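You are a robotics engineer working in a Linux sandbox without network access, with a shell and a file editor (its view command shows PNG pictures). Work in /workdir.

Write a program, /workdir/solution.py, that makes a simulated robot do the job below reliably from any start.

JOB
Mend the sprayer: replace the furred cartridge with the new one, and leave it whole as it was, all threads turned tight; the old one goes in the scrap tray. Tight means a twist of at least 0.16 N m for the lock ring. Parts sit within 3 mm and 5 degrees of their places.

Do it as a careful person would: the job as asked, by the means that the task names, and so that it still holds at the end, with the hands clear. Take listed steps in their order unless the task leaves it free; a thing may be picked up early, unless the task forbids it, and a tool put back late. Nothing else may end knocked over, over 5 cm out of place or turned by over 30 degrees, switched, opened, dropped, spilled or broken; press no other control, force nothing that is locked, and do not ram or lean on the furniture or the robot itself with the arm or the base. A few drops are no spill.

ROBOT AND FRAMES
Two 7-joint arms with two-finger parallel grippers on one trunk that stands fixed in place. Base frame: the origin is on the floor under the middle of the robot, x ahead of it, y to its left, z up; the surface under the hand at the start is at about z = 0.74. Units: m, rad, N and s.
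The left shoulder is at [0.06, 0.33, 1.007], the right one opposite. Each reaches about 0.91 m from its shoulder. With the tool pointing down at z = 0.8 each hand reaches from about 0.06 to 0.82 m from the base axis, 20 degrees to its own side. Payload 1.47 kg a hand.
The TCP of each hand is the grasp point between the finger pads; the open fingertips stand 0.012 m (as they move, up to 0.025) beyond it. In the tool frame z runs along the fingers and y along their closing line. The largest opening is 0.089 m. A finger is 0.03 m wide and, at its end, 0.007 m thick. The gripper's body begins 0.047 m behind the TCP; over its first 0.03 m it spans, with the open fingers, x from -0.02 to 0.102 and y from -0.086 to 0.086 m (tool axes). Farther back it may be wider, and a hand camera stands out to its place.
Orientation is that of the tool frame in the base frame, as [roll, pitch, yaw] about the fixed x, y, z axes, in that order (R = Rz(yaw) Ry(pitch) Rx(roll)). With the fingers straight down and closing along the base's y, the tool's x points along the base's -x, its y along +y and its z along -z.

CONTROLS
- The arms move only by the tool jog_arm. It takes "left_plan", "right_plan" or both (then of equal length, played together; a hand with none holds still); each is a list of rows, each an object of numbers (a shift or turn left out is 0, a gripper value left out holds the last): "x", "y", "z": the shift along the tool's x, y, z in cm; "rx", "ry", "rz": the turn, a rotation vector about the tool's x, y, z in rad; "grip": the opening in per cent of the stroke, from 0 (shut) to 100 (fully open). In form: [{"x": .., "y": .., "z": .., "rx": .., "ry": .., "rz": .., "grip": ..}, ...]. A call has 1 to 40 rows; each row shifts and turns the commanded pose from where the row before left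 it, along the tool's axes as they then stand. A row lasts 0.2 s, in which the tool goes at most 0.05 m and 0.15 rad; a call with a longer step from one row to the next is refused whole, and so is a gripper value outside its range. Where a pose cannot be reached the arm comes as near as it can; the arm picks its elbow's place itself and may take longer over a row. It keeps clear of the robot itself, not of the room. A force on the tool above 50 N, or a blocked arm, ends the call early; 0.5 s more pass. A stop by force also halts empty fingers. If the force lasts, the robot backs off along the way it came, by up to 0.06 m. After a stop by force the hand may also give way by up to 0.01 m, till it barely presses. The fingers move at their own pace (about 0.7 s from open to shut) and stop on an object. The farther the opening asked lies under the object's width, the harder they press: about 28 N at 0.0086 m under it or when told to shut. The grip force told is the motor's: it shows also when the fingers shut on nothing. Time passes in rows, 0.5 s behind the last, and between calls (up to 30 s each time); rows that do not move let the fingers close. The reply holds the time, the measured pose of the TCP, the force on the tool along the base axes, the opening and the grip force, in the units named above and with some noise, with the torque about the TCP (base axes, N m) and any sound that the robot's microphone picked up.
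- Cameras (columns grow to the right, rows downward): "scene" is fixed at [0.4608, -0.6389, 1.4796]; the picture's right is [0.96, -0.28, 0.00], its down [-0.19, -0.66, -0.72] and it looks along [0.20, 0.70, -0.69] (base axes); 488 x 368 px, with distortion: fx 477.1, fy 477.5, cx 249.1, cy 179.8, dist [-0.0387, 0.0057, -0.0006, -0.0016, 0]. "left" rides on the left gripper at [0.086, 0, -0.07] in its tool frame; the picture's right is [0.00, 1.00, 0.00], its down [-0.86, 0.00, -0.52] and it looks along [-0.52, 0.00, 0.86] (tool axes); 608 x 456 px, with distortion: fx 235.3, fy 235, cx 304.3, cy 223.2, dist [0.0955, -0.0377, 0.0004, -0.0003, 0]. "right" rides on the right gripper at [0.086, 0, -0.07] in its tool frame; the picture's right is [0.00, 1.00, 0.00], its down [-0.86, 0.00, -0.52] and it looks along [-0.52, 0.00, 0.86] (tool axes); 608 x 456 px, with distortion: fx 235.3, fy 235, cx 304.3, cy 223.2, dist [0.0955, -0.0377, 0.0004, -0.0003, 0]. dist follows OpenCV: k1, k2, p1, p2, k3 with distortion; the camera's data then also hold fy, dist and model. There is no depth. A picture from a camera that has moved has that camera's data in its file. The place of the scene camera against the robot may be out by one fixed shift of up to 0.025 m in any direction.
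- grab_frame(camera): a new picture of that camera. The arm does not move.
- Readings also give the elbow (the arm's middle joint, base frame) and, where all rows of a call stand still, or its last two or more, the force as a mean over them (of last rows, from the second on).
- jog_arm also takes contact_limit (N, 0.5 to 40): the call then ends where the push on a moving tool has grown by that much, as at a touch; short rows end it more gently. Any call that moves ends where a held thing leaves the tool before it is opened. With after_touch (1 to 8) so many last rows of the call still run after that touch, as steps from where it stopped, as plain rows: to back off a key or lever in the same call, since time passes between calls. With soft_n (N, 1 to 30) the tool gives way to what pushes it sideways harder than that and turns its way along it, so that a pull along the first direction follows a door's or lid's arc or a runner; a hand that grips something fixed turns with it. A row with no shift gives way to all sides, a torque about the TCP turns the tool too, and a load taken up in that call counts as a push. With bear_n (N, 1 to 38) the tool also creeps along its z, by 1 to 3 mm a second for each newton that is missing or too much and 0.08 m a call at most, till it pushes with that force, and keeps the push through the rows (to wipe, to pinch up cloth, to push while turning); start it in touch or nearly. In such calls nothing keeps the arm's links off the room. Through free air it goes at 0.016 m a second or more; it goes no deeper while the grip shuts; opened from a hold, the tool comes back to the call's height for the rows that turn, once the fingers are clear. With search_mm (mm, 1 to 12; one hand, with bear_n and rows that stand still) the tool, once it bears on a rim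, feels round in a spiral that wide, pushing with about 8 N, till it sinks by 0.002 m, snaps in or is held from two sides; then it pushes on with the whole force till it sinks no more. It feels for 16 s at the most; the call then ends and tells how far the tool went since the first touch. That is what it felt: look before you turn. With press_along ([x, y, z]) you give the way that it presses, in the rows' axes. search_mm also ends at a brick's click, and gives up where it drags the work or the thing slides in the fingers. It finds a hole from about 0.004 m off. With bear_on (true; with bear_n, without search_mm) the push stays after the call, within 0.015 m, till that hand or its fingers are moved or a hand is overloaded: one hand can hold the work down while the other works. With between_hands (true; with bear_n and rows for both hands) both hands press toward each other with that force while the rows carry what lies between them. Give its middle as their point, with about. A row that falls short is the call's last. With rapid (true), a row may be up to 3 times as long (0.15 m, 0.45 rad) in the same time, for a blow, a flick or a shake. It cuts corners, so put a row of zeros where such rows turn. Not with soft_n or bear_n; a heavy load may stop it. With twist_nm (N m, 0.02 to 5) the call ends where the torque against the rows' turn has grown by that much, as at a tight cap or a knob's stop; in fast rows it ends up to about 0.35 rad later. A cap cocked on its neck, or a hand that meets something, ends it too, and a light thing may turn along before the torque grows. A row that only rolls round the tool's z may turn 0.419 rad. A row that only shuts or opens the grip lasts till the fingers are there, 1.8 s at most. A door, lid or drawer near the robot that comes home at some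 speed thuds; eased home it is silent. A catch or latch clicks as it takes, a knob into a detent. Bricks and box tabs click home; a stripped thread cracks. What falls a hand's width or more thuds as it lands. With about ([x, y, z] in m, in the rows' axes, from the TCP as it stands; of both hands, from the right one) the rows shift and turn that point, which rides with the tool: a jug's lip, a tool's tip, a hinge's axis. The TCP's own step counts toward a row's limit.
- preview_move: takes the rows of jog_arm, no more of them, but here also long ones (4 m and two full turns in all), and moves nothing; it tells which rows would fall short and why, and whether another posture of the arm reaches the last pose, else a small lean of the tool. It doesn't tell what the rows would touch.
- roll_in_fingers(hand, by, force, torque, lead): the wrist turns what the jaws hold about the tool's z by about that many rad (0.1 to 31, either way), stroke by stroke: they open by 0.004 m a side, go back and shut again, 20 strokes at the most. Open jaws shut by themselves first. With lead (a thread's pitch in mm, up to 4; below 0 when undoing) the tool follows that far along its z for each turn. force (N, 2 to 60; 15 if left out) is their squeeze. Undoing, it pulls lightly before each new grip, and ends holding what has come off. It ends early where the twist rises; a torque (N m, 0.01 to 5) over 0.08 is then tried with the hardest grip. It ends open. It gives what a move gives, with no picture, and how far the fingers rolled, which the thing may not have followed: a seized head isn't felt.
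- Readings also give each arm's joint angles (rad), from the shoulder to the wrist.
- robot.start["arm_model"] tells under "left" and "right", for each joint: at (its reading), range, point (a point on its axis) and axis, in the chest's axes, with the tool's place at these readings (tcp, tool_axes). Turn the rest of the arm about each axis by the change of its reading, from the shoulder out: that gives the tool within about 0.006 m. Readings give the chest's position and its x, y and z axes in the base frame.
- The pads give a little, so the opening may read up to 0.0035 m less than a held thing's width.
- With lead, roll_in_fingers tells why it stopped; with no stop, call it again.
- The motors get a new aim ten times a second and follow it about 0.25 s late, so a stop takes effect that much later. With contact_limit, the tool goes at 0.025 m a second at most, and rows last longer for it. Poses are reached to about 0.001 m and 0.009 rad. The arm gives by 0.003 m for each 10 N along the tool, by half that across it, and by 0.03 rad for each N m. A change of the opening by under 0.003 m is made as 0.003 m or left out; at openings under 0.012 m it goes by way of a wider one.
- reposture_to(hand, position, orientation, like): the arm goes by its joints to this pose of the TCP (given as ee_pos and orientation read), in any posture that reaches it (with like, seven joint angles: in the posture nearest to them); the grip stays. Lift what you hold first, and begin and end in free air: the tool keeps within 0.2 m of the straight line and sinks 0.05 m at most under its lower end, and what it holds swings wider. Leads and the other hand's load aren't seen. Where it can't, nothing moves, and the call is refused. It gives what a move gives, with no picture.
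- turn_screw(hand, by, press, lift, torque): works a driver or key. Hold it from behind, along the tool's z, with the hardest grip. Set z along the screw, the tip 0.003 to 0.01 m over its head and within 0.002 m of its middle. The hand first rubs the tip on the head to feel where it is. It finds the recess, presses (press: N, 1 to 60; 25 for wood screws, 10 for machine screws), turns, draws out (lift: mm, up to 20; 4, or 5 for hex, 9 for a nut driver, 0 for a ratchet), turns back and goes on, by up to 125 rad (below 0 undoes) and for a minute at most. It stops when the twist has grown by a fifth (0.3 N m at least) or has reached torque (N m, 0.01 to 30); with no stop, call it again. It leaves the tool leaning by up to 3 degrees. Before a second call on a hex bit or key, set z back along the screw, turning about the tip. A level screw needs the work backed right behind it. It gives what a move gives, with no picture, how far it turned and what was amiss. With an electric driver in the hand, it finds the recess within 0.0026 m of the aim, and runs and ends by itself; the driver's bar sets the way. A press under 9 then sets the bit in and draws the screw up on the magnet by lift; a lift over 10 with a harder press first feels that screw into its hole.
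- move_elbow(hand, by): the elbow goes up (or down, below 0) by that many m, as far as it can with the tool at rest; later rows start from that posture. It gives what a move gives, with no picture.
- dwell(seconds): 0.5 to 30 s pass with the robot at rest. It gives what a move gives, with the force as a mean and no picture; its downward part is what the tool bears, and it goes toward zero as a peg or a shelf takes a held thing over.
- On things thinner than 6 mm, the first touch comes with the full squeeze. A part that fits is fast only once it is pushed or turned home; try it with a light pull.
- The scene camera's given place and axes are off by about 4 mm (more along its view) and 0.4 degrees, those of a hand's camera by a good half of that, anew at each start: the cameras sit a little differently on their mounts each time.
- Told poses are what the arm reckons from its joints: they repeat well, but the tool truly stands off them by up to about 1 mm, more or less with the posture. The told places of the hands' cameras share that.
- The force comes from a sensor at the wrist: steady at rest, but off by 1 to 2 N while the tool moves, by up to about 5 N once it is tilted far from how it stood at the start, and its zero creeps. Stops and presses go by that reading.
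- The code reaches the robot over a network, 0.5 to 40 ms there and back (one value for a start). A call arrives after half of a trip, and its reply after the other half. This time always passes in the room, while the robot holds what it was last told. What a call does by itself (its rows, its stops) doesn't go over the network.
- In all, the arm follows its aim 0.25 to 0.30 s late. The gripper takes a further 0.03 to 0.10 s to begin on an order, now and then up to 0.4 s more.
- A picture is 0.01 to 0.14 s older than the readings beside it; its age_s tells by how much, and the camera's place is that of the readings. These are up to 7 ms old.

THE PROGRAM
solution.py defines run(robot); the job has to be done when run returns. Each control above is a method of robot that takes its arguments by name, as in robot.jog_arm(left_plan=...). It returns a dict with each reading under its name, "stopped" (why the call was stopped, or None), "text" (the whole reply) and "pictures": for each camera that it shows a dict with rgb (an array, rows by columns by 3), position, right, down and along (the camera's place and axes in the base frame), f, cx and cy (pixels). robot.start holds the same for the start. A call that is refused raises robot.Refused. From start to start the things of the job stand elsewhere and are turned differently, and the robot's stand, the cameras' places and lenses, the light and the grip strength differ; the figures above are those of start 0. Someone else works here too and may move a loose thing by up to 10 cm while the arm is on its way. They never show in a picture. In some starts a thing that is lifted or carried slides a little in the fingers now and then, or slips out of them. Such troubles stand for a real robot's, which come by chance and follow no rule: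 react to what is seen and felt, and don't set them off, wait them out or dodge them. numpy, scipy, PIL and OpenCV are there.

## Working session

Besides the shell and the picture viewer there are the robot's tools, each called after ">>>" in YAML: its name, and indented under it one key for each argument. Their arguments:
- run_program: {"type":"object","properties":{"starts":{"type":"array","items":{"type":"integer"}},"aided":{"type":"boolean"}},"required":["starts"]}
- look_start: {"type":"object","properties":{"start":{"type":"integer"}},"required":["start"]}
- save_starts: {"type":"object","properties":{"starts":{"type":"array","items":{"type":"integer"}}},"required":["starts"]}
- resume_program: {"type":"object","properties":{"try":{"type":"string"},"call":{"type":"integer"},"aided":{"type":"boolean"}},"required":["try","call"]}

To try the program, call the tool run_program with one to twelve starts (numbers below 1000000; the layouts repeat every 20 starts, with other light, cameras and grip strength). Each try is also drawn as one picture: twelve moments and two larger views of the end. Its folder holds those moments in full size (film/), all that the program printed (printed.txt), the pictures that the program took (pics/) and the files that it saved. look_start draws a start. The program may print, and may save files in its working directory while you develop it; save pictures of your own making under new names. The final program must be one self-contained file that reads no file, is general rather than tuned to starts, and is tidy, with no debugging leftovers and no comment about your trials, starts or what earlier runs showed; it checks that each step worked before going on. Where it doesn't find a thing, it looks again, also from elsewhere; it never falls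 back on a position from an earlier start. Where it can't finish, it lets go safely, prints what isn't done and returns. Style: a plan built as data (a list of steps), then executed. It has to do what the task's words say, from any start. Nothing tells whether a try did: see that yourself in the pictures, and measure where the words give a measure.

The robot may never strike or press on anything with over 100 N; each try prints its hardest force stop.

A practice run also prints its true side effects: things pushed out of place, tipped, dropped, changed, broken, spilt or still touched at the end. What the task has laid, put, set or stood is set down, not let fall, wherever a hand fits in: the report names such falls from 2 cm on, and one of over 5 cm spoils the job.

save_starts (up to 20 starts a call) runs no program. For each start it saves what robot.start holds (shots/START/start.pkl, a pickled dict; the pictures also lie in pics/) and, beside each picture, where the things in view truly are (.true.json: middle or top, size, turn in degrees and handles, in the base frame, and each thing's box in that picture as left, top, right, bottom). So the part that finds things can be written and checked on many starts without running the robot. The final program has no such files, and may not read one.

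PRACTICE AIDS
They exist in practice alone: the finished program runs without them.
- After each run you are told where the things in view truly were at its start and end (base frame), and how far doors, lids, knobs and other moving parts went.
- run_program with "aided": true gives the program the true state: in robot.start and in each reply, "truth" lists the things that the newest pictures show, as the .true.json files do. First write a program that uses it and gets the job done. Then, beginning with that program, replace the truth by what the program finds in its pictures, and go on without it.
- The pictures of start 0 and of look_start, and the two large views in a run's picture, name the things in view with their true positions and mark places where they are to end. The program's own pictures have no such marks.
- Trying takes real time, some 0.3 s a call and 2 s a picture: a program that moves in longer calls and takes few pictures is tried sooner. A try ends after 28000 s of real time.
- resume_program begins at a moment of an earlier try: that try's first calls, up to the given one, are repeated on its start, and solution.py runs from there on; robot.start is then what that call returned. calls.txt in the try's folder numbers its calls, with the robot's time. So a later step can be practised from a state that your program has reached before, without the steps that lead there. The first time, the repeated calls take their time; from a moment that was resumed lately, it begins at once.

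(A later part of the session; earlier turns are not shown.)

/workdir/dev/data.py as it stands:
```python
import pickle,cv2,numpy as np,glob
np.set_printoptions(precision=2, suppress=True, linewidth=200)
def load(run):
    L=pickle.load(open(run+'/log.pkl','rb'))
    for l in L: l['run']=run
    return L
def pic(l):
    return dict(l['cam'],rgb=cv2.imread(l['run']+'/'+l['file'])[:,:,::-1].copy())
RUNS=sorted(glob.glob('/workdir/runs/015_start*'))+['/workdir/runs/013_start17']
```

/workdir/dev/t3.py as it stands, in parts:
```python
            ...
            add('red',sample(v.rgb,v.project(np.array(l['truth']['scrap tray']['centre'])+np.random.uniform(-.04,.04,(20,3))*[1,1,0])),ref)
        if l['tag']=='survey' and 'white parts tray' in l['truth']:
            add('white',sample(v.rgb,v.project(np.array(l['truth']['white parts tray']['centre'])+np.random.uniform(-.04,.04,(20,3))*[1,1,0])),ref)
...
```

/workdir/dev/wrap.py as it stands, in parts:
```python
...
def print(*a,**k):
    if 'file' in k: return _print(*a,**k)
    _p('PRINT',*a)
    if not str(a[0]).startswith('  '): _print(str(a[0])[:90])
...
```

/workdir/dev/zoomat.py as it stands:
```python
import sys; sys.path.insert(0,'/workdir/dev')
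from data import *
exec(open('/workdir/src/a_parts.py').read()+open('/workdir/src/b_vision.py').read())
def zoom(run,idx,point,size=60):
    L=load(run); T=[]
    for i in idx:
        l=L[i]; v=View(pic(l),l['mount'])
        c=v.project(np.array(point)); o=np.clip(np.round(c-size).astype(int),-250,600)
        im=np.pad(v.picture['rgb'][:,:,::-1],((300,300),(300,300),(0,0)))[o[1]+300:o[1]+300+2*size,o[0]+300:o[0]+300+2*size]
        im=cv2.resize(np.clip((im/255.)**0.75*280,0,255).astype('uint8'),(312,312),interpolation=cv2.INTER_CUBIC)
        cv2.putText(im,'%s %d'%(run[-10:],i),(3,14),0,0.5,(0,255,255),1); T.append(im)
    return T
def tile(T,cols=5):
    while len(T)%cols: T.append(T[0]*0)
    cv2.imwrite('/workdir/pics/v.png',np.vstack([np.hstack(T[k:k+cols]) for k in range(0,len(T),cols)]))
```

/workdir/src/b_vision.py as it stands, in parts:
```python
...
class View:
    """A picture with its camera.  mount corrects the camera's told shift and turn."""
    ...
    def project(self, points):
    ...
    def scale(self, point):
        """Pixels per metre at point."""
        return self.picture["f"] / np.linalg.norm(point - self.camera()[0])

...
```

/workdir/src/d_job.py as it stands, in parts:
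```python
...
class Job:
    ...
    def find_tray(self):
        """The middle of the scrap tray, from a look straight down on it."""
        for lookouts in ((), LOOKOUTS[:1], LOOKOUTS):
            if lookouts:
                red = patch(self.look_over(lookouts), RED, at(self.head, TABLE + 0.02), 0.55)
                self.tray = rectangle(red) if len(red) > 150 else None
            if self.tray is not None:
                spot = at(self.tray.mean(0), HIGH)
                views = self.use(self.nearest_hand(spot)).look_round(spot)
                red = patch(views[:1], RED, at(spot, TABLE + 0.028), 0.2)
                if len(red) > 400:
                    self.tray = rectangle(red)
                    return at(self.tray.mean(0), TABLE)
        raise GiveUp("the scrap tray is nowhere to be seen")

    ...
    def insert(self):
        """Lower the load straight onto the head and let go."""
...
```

```bash
cd /workdir; python3 - <<'E'
import sys; sys.path.insert(0,'dev')
from zoomat import *
T=zoom('runs/020_start3',[96,97,98,99,101],(0.557,0.124,0.75),110)+zoom('runs/020_start6',[103,104,105,106,112],(0.69,0.084,0.756),110)
L=load('runs/020_start15')
for i,l in enumerate(L):
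    t=l['truth'].get('new cartridge')
    if t and i>80 and i%3==0: print(i,l['name'],l['tag'],l['side'],np.round(t['centre'],3),t['tilt'])
    if i>125: break
tile(T)
E
sed -n '350,400p' runs/020_start3/calls.txt | awk '{printf "%s:%s:%s ",$1,$2,substr($4,1,4)}'
```

```text
81 fit the new cartridge check_load left [0.45 0.2  0.76] 0
84 fit the new cartridge look_round left [0.57 0.1  0.75] 90
87 fit the new cartridge look_round left [0.57 0.1  0.75] 90
90 fit the new cartridge look_round left [0.57 0.1  0.75] 90
93 fit the new cartridge look_round left [0.57 0.1  0.75] 90
96 fit the new cartridge look_round left [0.57 0.1  0.75] 90
99 fit the new cartridge look_round left [0.57 0.1  0.75] 90
102 fit the new cartridge look_round left [0.57 0.1  0.75] 90
105 fit the new cartridge look_round left [0.57 0.1  0.75] 90
108 fit the new cartridge look_round left [0.57 0.1  0.75] 90
111 fit the new cartridge look_round left [0.57 0.1  0.75] 90
114 fit the new cartridge look_round left [0.57 0.1  0.75] 90
350:518.9:jog_ 351:518.9:grab 352:520.9:jog_ 353:520.9:grab 354:522.9:jog_ 355:522.9:grab 356:527.4:jog_ 357:529.0:repo 358:533.4:jog_ 359:533.4:grab 360:535.4:jog_ 361:535.4:grab 362:536.8:jog_ 363:536.8:grab 364:542.6:jog_ 365:543.5:jog_ 366:545.1:jog_ 367:545.9:jog_ 368:546.6:jog_ 369:549.6:jog_ 370:550.5:jog_ 371:552.1:jog_ 372:555.6:dwel 373:557.2:jog_ 374:560.2:repo 375:563.3:jog_ 376:563.4:grab 377:565.3:jog_ 378:565.3:grab 379:566.7:jog_ 380:566.7:grab 381:569.5:jog_ 382:569.5:grab 383:570.6:jog_ 384:570.6:grab 385:572.6:jog_ 386:572.6:grab 387:580.5:jog_ 388:580.5:grab 389:581.7:jog_ 390:581.7:grab 391:583.7:jog_ 392:583.7:grab 393:587.9:jog_ 394:588.8:jog_ 395:590.4:jog_ 396:592.9:jog_ 397:593.9:jog_ 398:595.4:jog_ 399:598.9:dwel 400:600.3:jog_ 
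```

View /workdir/pics/v.png

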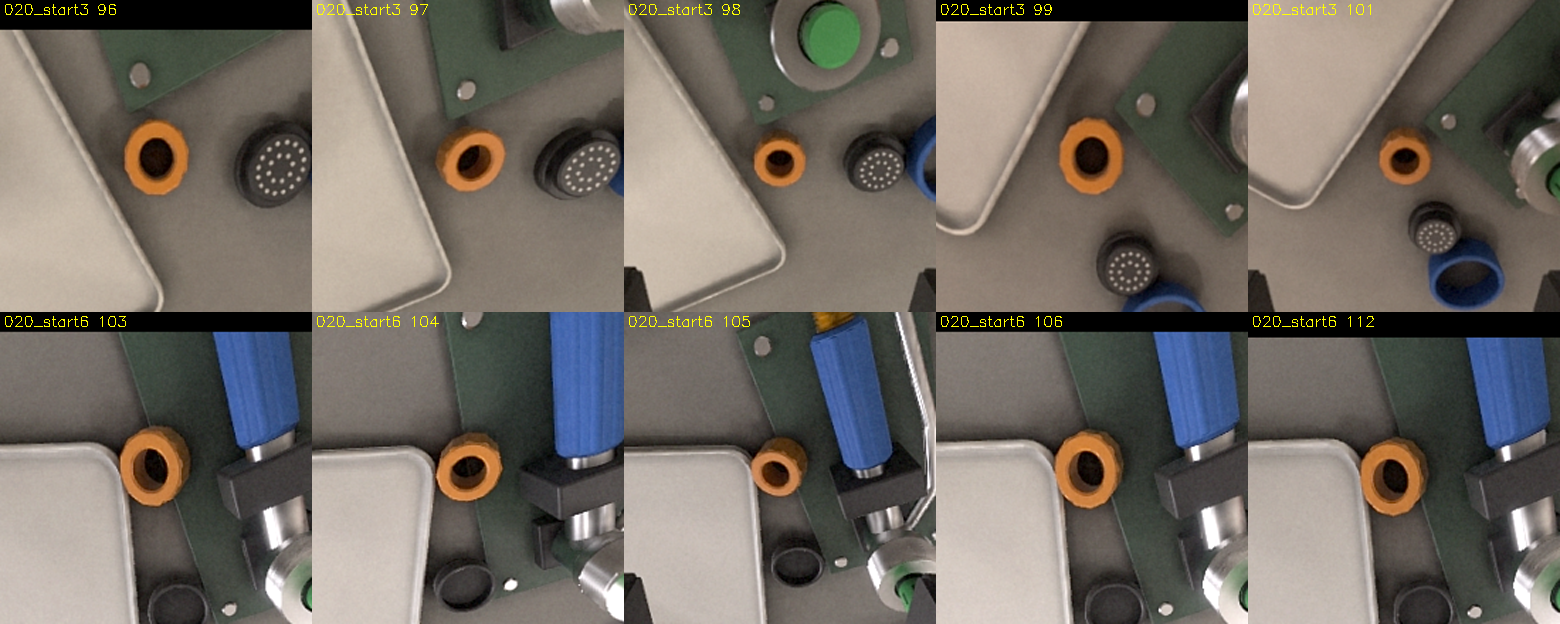

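```bash
cd /workdir; python3 - <<'E'
import sys; sys.path.insert(0,'dev')
from zoomat import *
L=load('runs/020_start6')
for k in ('spray scrap','white parts tray','scrap tray'): print({a:b for a,b in L[2]['truth'][k].items() if a!='box'})
ims=[]
for i in (0,2,3,104,60,61):
    l=L[i]; v=View(pic(l),l['mount']); c=v.project(np.array([0.68,0.03,0.77])); s=int(0.12*v.scale(np.array([0.68,0.03,0.77])))
    im=np.pad(v.picture['rgb'][:,:,::-1],((300,300),(300,300),(0,0))); o=np.round(c-s).astype(int)+300
    im=cv2.resize(im[o[1]:o[1]+2*s,o[0]:o[0]+2*s],(500,500),interpolation=cv2.INTER_CUBIC)
    im=np.clip((im/255.)**0.75*280,0,255).astype('uint8')
    # draw hypothesised axis line and plate
    def P(p): return tuple(np.round((v.project(np.array(p))+300-o)*500/(2*s)).astype(int))
    for z,col in ((0.78,(0,0,255)),):
        for x in np.arange(0.62,0.80,0.02): cv2.circle(im,P((x,0.03,z)),2,col,-1)
    cv2.putText(im,str(i),(3,14),0,0.5,(0,255,255),1); ims.append(im)
tile(ims,3)
E
cat dev/smoke.py | head -40
```

```text
{'name': 'spray scrap', 'top': [0.64, -0.21, 0.744], 'size': [0.124, 0.104], 'yaw': -90.0}
{'name': 'white parts tray', 'centre': [0.637, 0.258, 0.746], 'size': [0.26, 0.24, 0.013], 'yaw': -109.0, 'tilt': 0, 'foot_top_z': [0.74, 0.753]}
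{'name': 'scrap tray', 'centre': [0.64, -0.21, 0.755], 'size': [0.13, 0.11, 0.03], 'yaw': -90.0, 'tilt': 0, 'foot_top_z': [0.74, 0.77]}
import sys,pickle,time; sys.path.insert(0,'/workdir/dev')
from data import *
exec(''.join(open('/workdir/src/'+f).read() for f in ('a_parts.py','b_vision.py','c_hand.py','d_job.py')))
class R: start=pickle.load(open('/workdir/shots/0/start.pkl','rb'))
L=load('/workdir/runs/016_start0')
j=Job(R); j.head=np.array([.62,.03,.84]); j.worker=j.hands[0]; j.axis={h:j.head for h in j.hands}
j.overview=[View(pic(l),l['mount']) for l in L[:4]]
j.close_up=j.overview; j.plate=np.array([[.58,-.01],[.76,-.01],[.76,.07],[.58,.07]]); j.places={NEW:np.array([.518,.165,.764])}
for part in (ROSE,LOCK,SWIRL,NEW,BUMPER):
  for c in ((.45,0),(.7,.3),(.75,-.1),(.3,.1)):
    out=[]
    for ax in (UP,-UP,level(0.),level(1.5),level(3.1)):
        h=part.height/2 if ax[2] else part.radius
        pose=Pose(np.array([*c,TABLE+h]),ax,1); g=j.best_grip(part,pose)
        if not g: out.append('none'); continue
        g.hand.load=Load(part,g.rotation.T@(pose.centre-g.point),g.rotation.T@ax); g.hand.width=g.width
        t=slant(part,g.hand.load.axis); s,Rr=j.free_spot(g.hand,np.clip(t,MIN_TILT,MAX_TILT),0.8)
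        out.append('%s t%.2f r%.1f s%.2f %s'%(g.hand.side[0],g.tilt,wrap(np.arctan2(g.rotation[1,0],g.rotation[0,0])-g.hand.heading(g.point)),t,s[:2]))
    print(part.name[:6],c,' | '.join(out))
```

View /workdir/pics/v.png

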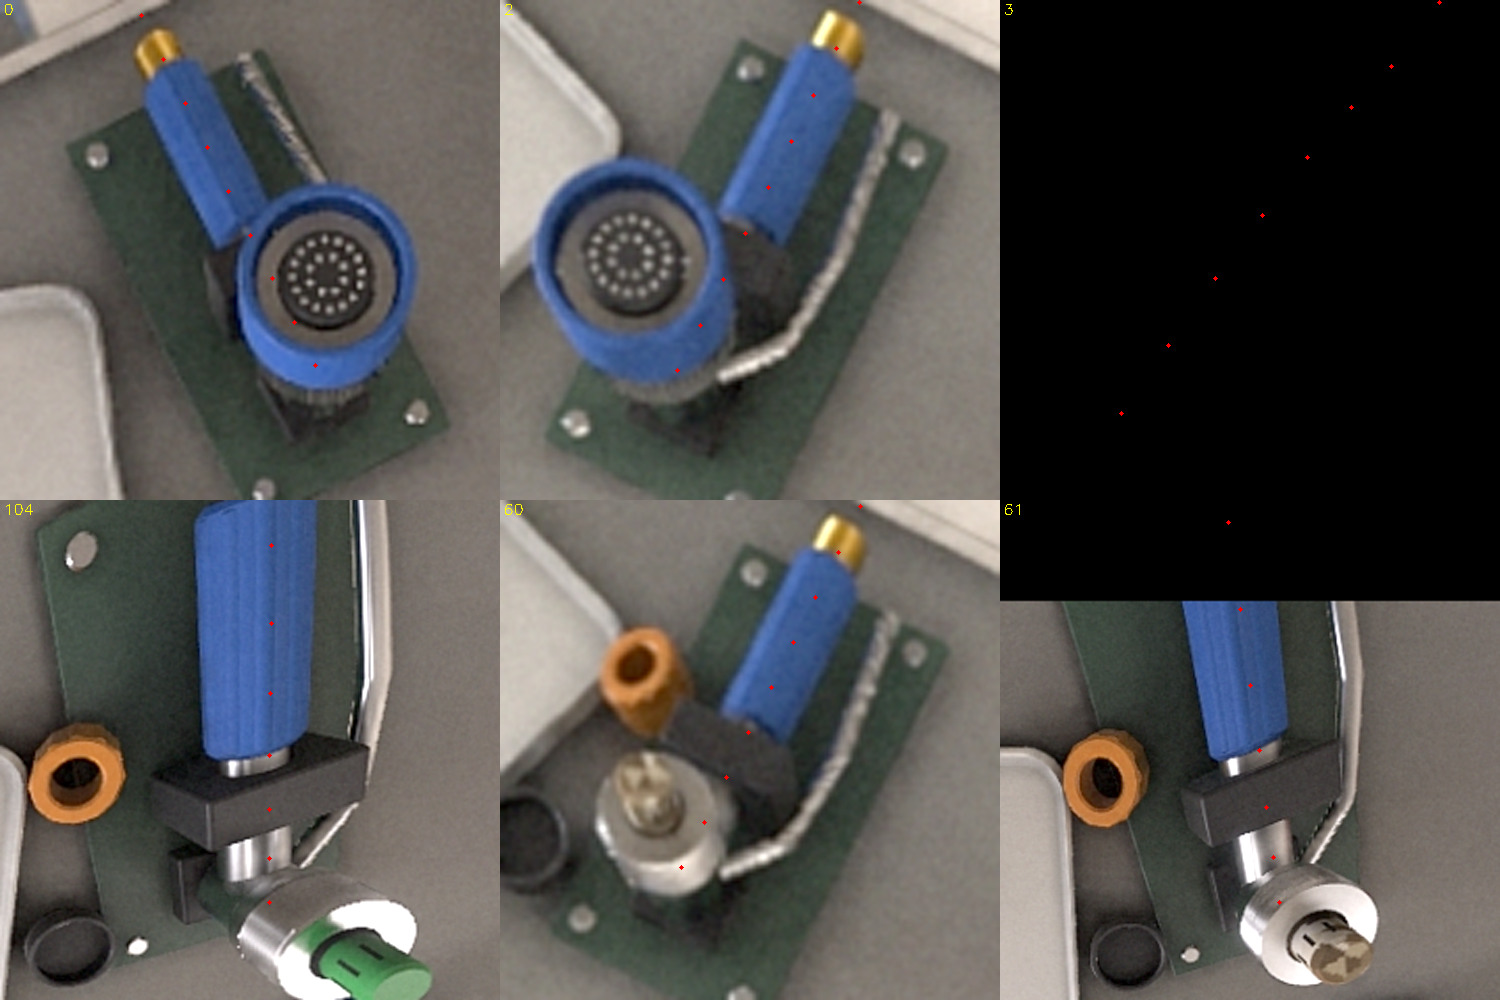

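```bash
cd /workdir; python3 - <<'E'
import sys; sys.path.insert(0,'dev')
from zoomat import *
L=load('runs/020_start9')
for i in range(len(L)-14,len(L)):
    l=L[i]; t=l['truth'].get('new cartridge'); print(i,l['n'],l['name'],l['tag'],l['side'],t and (np.round(t['centre'],3),t['tilt'],t['yaw']),l['p'],l['R'][:,2])
for k,v in L[-2]['truth'].items(): print(k,v.get('centre',v.get('top')),v.get('tilt'))
t=[l['truth'].get('new cartridge') for l in L[-4:]]; c=[x for x in t if x][0]['centre']
T=zoom('runs/020_start15',[84,85,86,87,90],(0.57,0.099,0.75),130)+zoom('runs/020_start9',[0,2,len(L)-4,len(L)-3,len(L)-2],c,200)
tile(T)
L=load('runs/020_start15'); print([l['n'] for l in L[82:100]])
for k,v in L[85]['truth'].items(): print(k,v.get('centre',v.get('top')),v.get('tilt'),v.get('yaw'))
E
sed -n '322,365p' runs/020_start15/calls.txt | awk '{printf "%s:%s:%s ",$1,$2,substr($4,1,4)}'
```

```text
80 292 fit the new cartridge look_round left (array([0.55, 0.18, 0.76]), 0, -90.0) [0.54 0.18 0.89] [-0. -0. -1.]
81 300 fit the new cartridge check_load left (array([0.55, 0.18, 0.77]), 0, -90.0) [0.54 0.18 0.79] [-0. -0. -1.]
82 310 fit the new cartridge look_round left (array([0.56, 0.11, 0.75]), 90, 102.0) [0.5  0.04 0.89] [ 0. -0. -1.]
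83 312 fit the new cartridge look_round left (array([0.56, 0.11, 0.75]), 90, 102.0) [0.58 0.09 0.89] [-0. -0. -1.]
84 314 fit the new cartridge look_round left (array([0.56, 0.11, 0.75]), 90, 102.0) [0.57 0.   0.89] [-0.  0. -1.]
85 317 fit the new cartridge look_over left (array([0.56, 0.11, 0.75]), 90, 102.0) [0.46 0.13 1.04] [ 0.5  -0.25 -0.83]
86 322 fit the new cartridge look_over right (array([0.56, 0.11, 0.75]), 90, 102.0) [ 0.46 -0.13  1.04] [ 0.51  0.25 -0.83]
87 326 fit the new cartridge look_round left (array([0.56, 0.11, 0.75]), 90, 102.0) [0.48 0.14 0.89] [ 0.  0. -1.]
88 328 fit the new cartridge look_round left (array([0.56, 0.11, 0.75]), 90, 102.0) [0.54 0.19 0.89] [ 0.  0. -1.]
89 330 fit the new cartridge look_round left (array([0.56, 0.11, 0.75]), 90, 102.0) [0.55 0.11 0.89] [ 0.  0. -1.]
90 340 fit the new cartridge look_round left (array([0.56, 0.11, 0.75]), 90, 102.0) [0.49 0.14 0.89] [ 0.  0. -1.]
91 342 fit the new cartridge look_round left (array([0.56, 0.11, 0.75]), 90, 102.0) [0.55 0.19 0.89] [-0.  0. -1.]
92 344 fit the new cartridge look_round left (array([0.56, 0.11, 0.75]), 90, 102.0) [0.56 0.11 0.89] [-0.  0. -1.]
93 353 fit the new cartridge check_load left (array([0.56, 0.11, 0.75]), 91, 105.0) [0.54 0.1  0.77] [ 0.7   0.14 -0.7 ]
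new cartridge [0.558, 0.107, 0.749] 90
swirl ring [0.452, -0.054, 0.75] 0
spray rose [0.473, -0.124, 0.75] 0
lock ring [0.451, 0.06, 0.758] 0
rubber bumper [0.393, 0.01, 0.752] 0
furred cartridge [0.59, -0.262, 0.764] 0
spray scrap [0.59, -0.26, 0.744] None
white parts tray [0.61, 0.26, 0.746] 0
scrap tray [0.59, -0.26, 0.755] 0
sprayer leaflet [0.869, -0.109, 0.873] 0
[307, 309, 311, 313, 315, 317, 320, 325, 329, 331, 333, 343, 345, 347, 359, 361, 363, 373]
new cartridge [0.57, 0.099, 0.749] 90 65.0
swirl ring [0.525, -0.047, 0.75] 0 -102.0
spray rose [0.41, 0.065, 0.75] 0 -97.0
lock ring [0.579, 0.22, 0.762] 180 135.0
rubber bumper [0.445, -0.029, 0.752] 0 -103.0
furred cartridge [0.589, -0.209, 0.764] 0 -114.0
spray scrap [0.59, -0.21, 0.744] None -90.0
white parts tray [0.526, 0.266, 0.746] 0 -103.0
scrap tray [0.59, -0.21, 0.755] 0 -90.0
sprayer leaflet [0.857, -0.084, 0.873] 0 -82.0
322:482.3:repo 323:484.4:jog_ 324:487.0:jog_ 325:487.0:grab 326:488.3:jog_ 327:491.3:repo 328:494.6:jog_ 329:494.6:grab 330:496.1:jog_ 331:496.1:grab 332:497.2:jog_ 333:497.2:grab 334:503.1:jog_ 335:504.3:jog_ 336:506.0:jog_ 337:508.5:jog_ 338:509.5:jog_ 339:511.0:jog_ 340:514.5:dwel 341:515.7:jog_ 342:518.1:jog_ 343:518.1:grab 344:519.3:jog_ 345:519.3:grab 346:521.3:jog_ 347:521.3:grab 348:528.5:jog_ 349:529.6:jog_ 350:531.2:jog_ 351:531.9:jog_ 352:532.7:jog_ 353:535.2:jog_ 354:536.2:jog_ 355:537.7:jog_ 356:541.2:dwel 357:542.4:jog_ 358:545.2:jog_ 359:545.2:grab 360:546.4:jog_ 361:546.4:grab 362:547.7:jog_ 363:547.7:grab 364:553.1:jog_ 365:554.3:jog_ 
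```

View /workdir/pics/v.png

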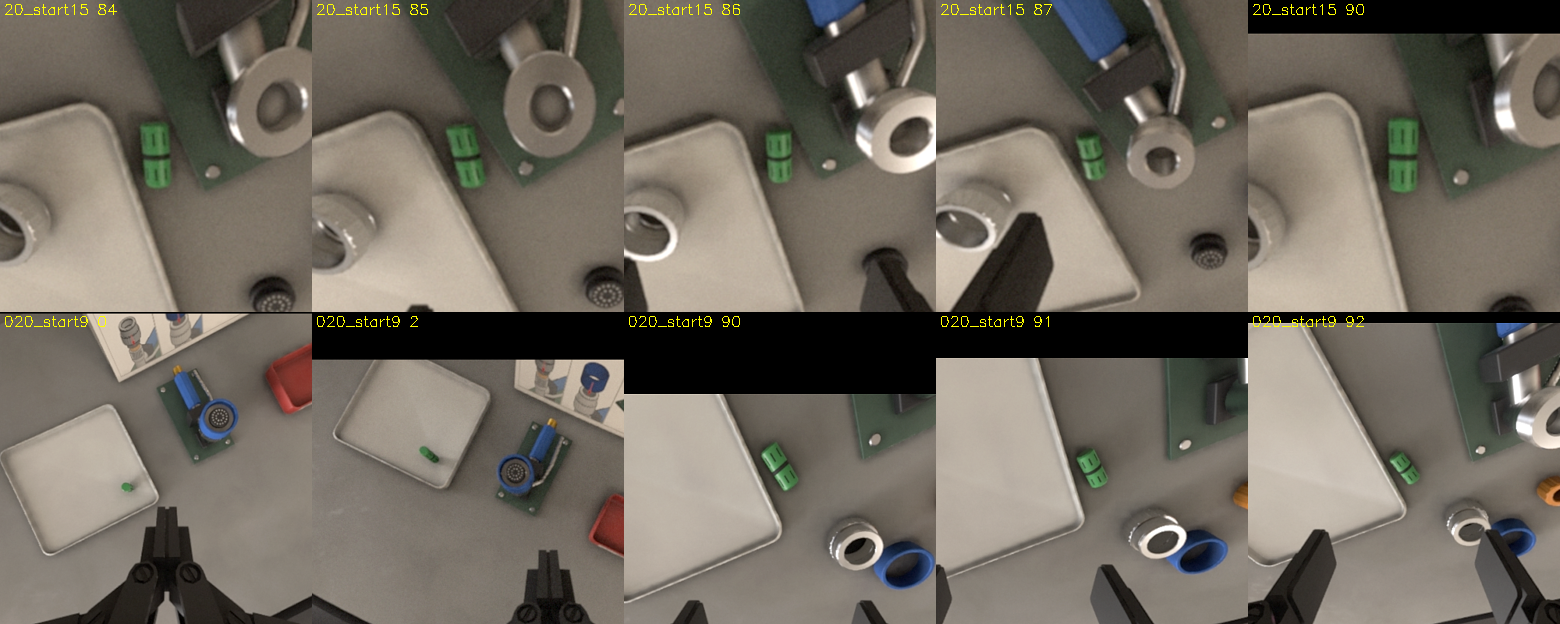

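```bash
cd /workdir; python3 - <<'E'
import sys; sys.path.insert(0,'dev')
from data import *
from collections import defaultdict
W=defaultdict(list); Z=defaultdict(set)
H={'rubber bumper':.024,'lock ring':.037,'spray rose':.02,'swirl ring':.021,'new cartridge':.04,'furred cartridge':.04}
for r in sorted(glob.glob('runs/01[689]_*')+glob.glob('runs/020_*')):
    try: L=load(r)
    except Exception: continue
    for l in L:
        if l['tag']=='check_load': W[l['name'].split(' the ')[-1]].append(round(l['w']*1000,1))
        for k,t in l['truth'].items():
            if k in H and t['centre'][2]<0.8: Z[k].add((round(t['centre'][2],3),t['tilt']))
for k,v in W.items(): v=np.array(v); print(k,len(v),np.percentile(v,[0,5,25,50,75,95,100]))
for k,v in Z.items(): print(k,sorted(x for x in v if x[1] in (0,90,180,89,91) and x[0]<0.772))
L=load('runs/020_start8')
print([l['truth']['swirl ring']['centre'] for l in L if 'swirl ring' in l['truth']][-3:])
import pickle; s=pickle.load(open('shots/0/start.pkl','rb')); print(s['arm_model']['left']['range'])
E
```

```text
rubber bumper 30 [ 8.5   8.77  9.22 58.4  58.8  58.8  58.8 ]
lock ring 39 [ 8.4   9.12 54.7  55.2  55.7  56.01 56.1 ]
spray rose 43 [39.4  39.4  40.3  40.5  40.85 55.7  56.  ]
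swirl ring 37 [32.7 32.9 33.9 33.9 34.  40.8 40.9]
furred cartridge 18 [17.5  17.59 17.62 17.7  17.95 18.   18.  ]
new cartridge 56 [17.5  17.5  17.7  18.   32.9  33.62 33.9 ]
new cartridge [(0.749, 90), (0.749, 91), (0.753, 90), (0.753, 91), (0.76, 0), (0.76, 180), (0.764, 0), (0.765, 0)]
rubber bumper [(0.752, 0), (0.752, 180), (0.756, 0), (0.769, 90), (0.77, 90)]
lock ring [(0.758, 0), (0.758, 180), (0.759, 0), (0.762, 0), (0.762, 180)]
spray rose [(0.75, 0), (0.75, 180), (0.754, 0)]
swirl ring [(0.75, 0), (0.75, 180), (0.751, 0), (0.751, 180), (0.753, 90), (0.754, 0), (0.754, 180), (0.755, 0), (0.755, 180), (0.757, 90)]
furred cartridge [(0.749, 89), (0.749, 90), (0.753, 90), (0.764, 0)]
[[0.17, -0.18, 0.753], [0.17, -0.18, 0.753], [0.17, -0.18, 0.753]]
[[-3.05433, 3.05433], [-2.02458, 2.05949], [-3.05433, 3.05433], [-0.05236, 3.15905], [-3.05433, 3.05433], [-1.65806, 3.10669], [-3.05433, 3.05433]]
```

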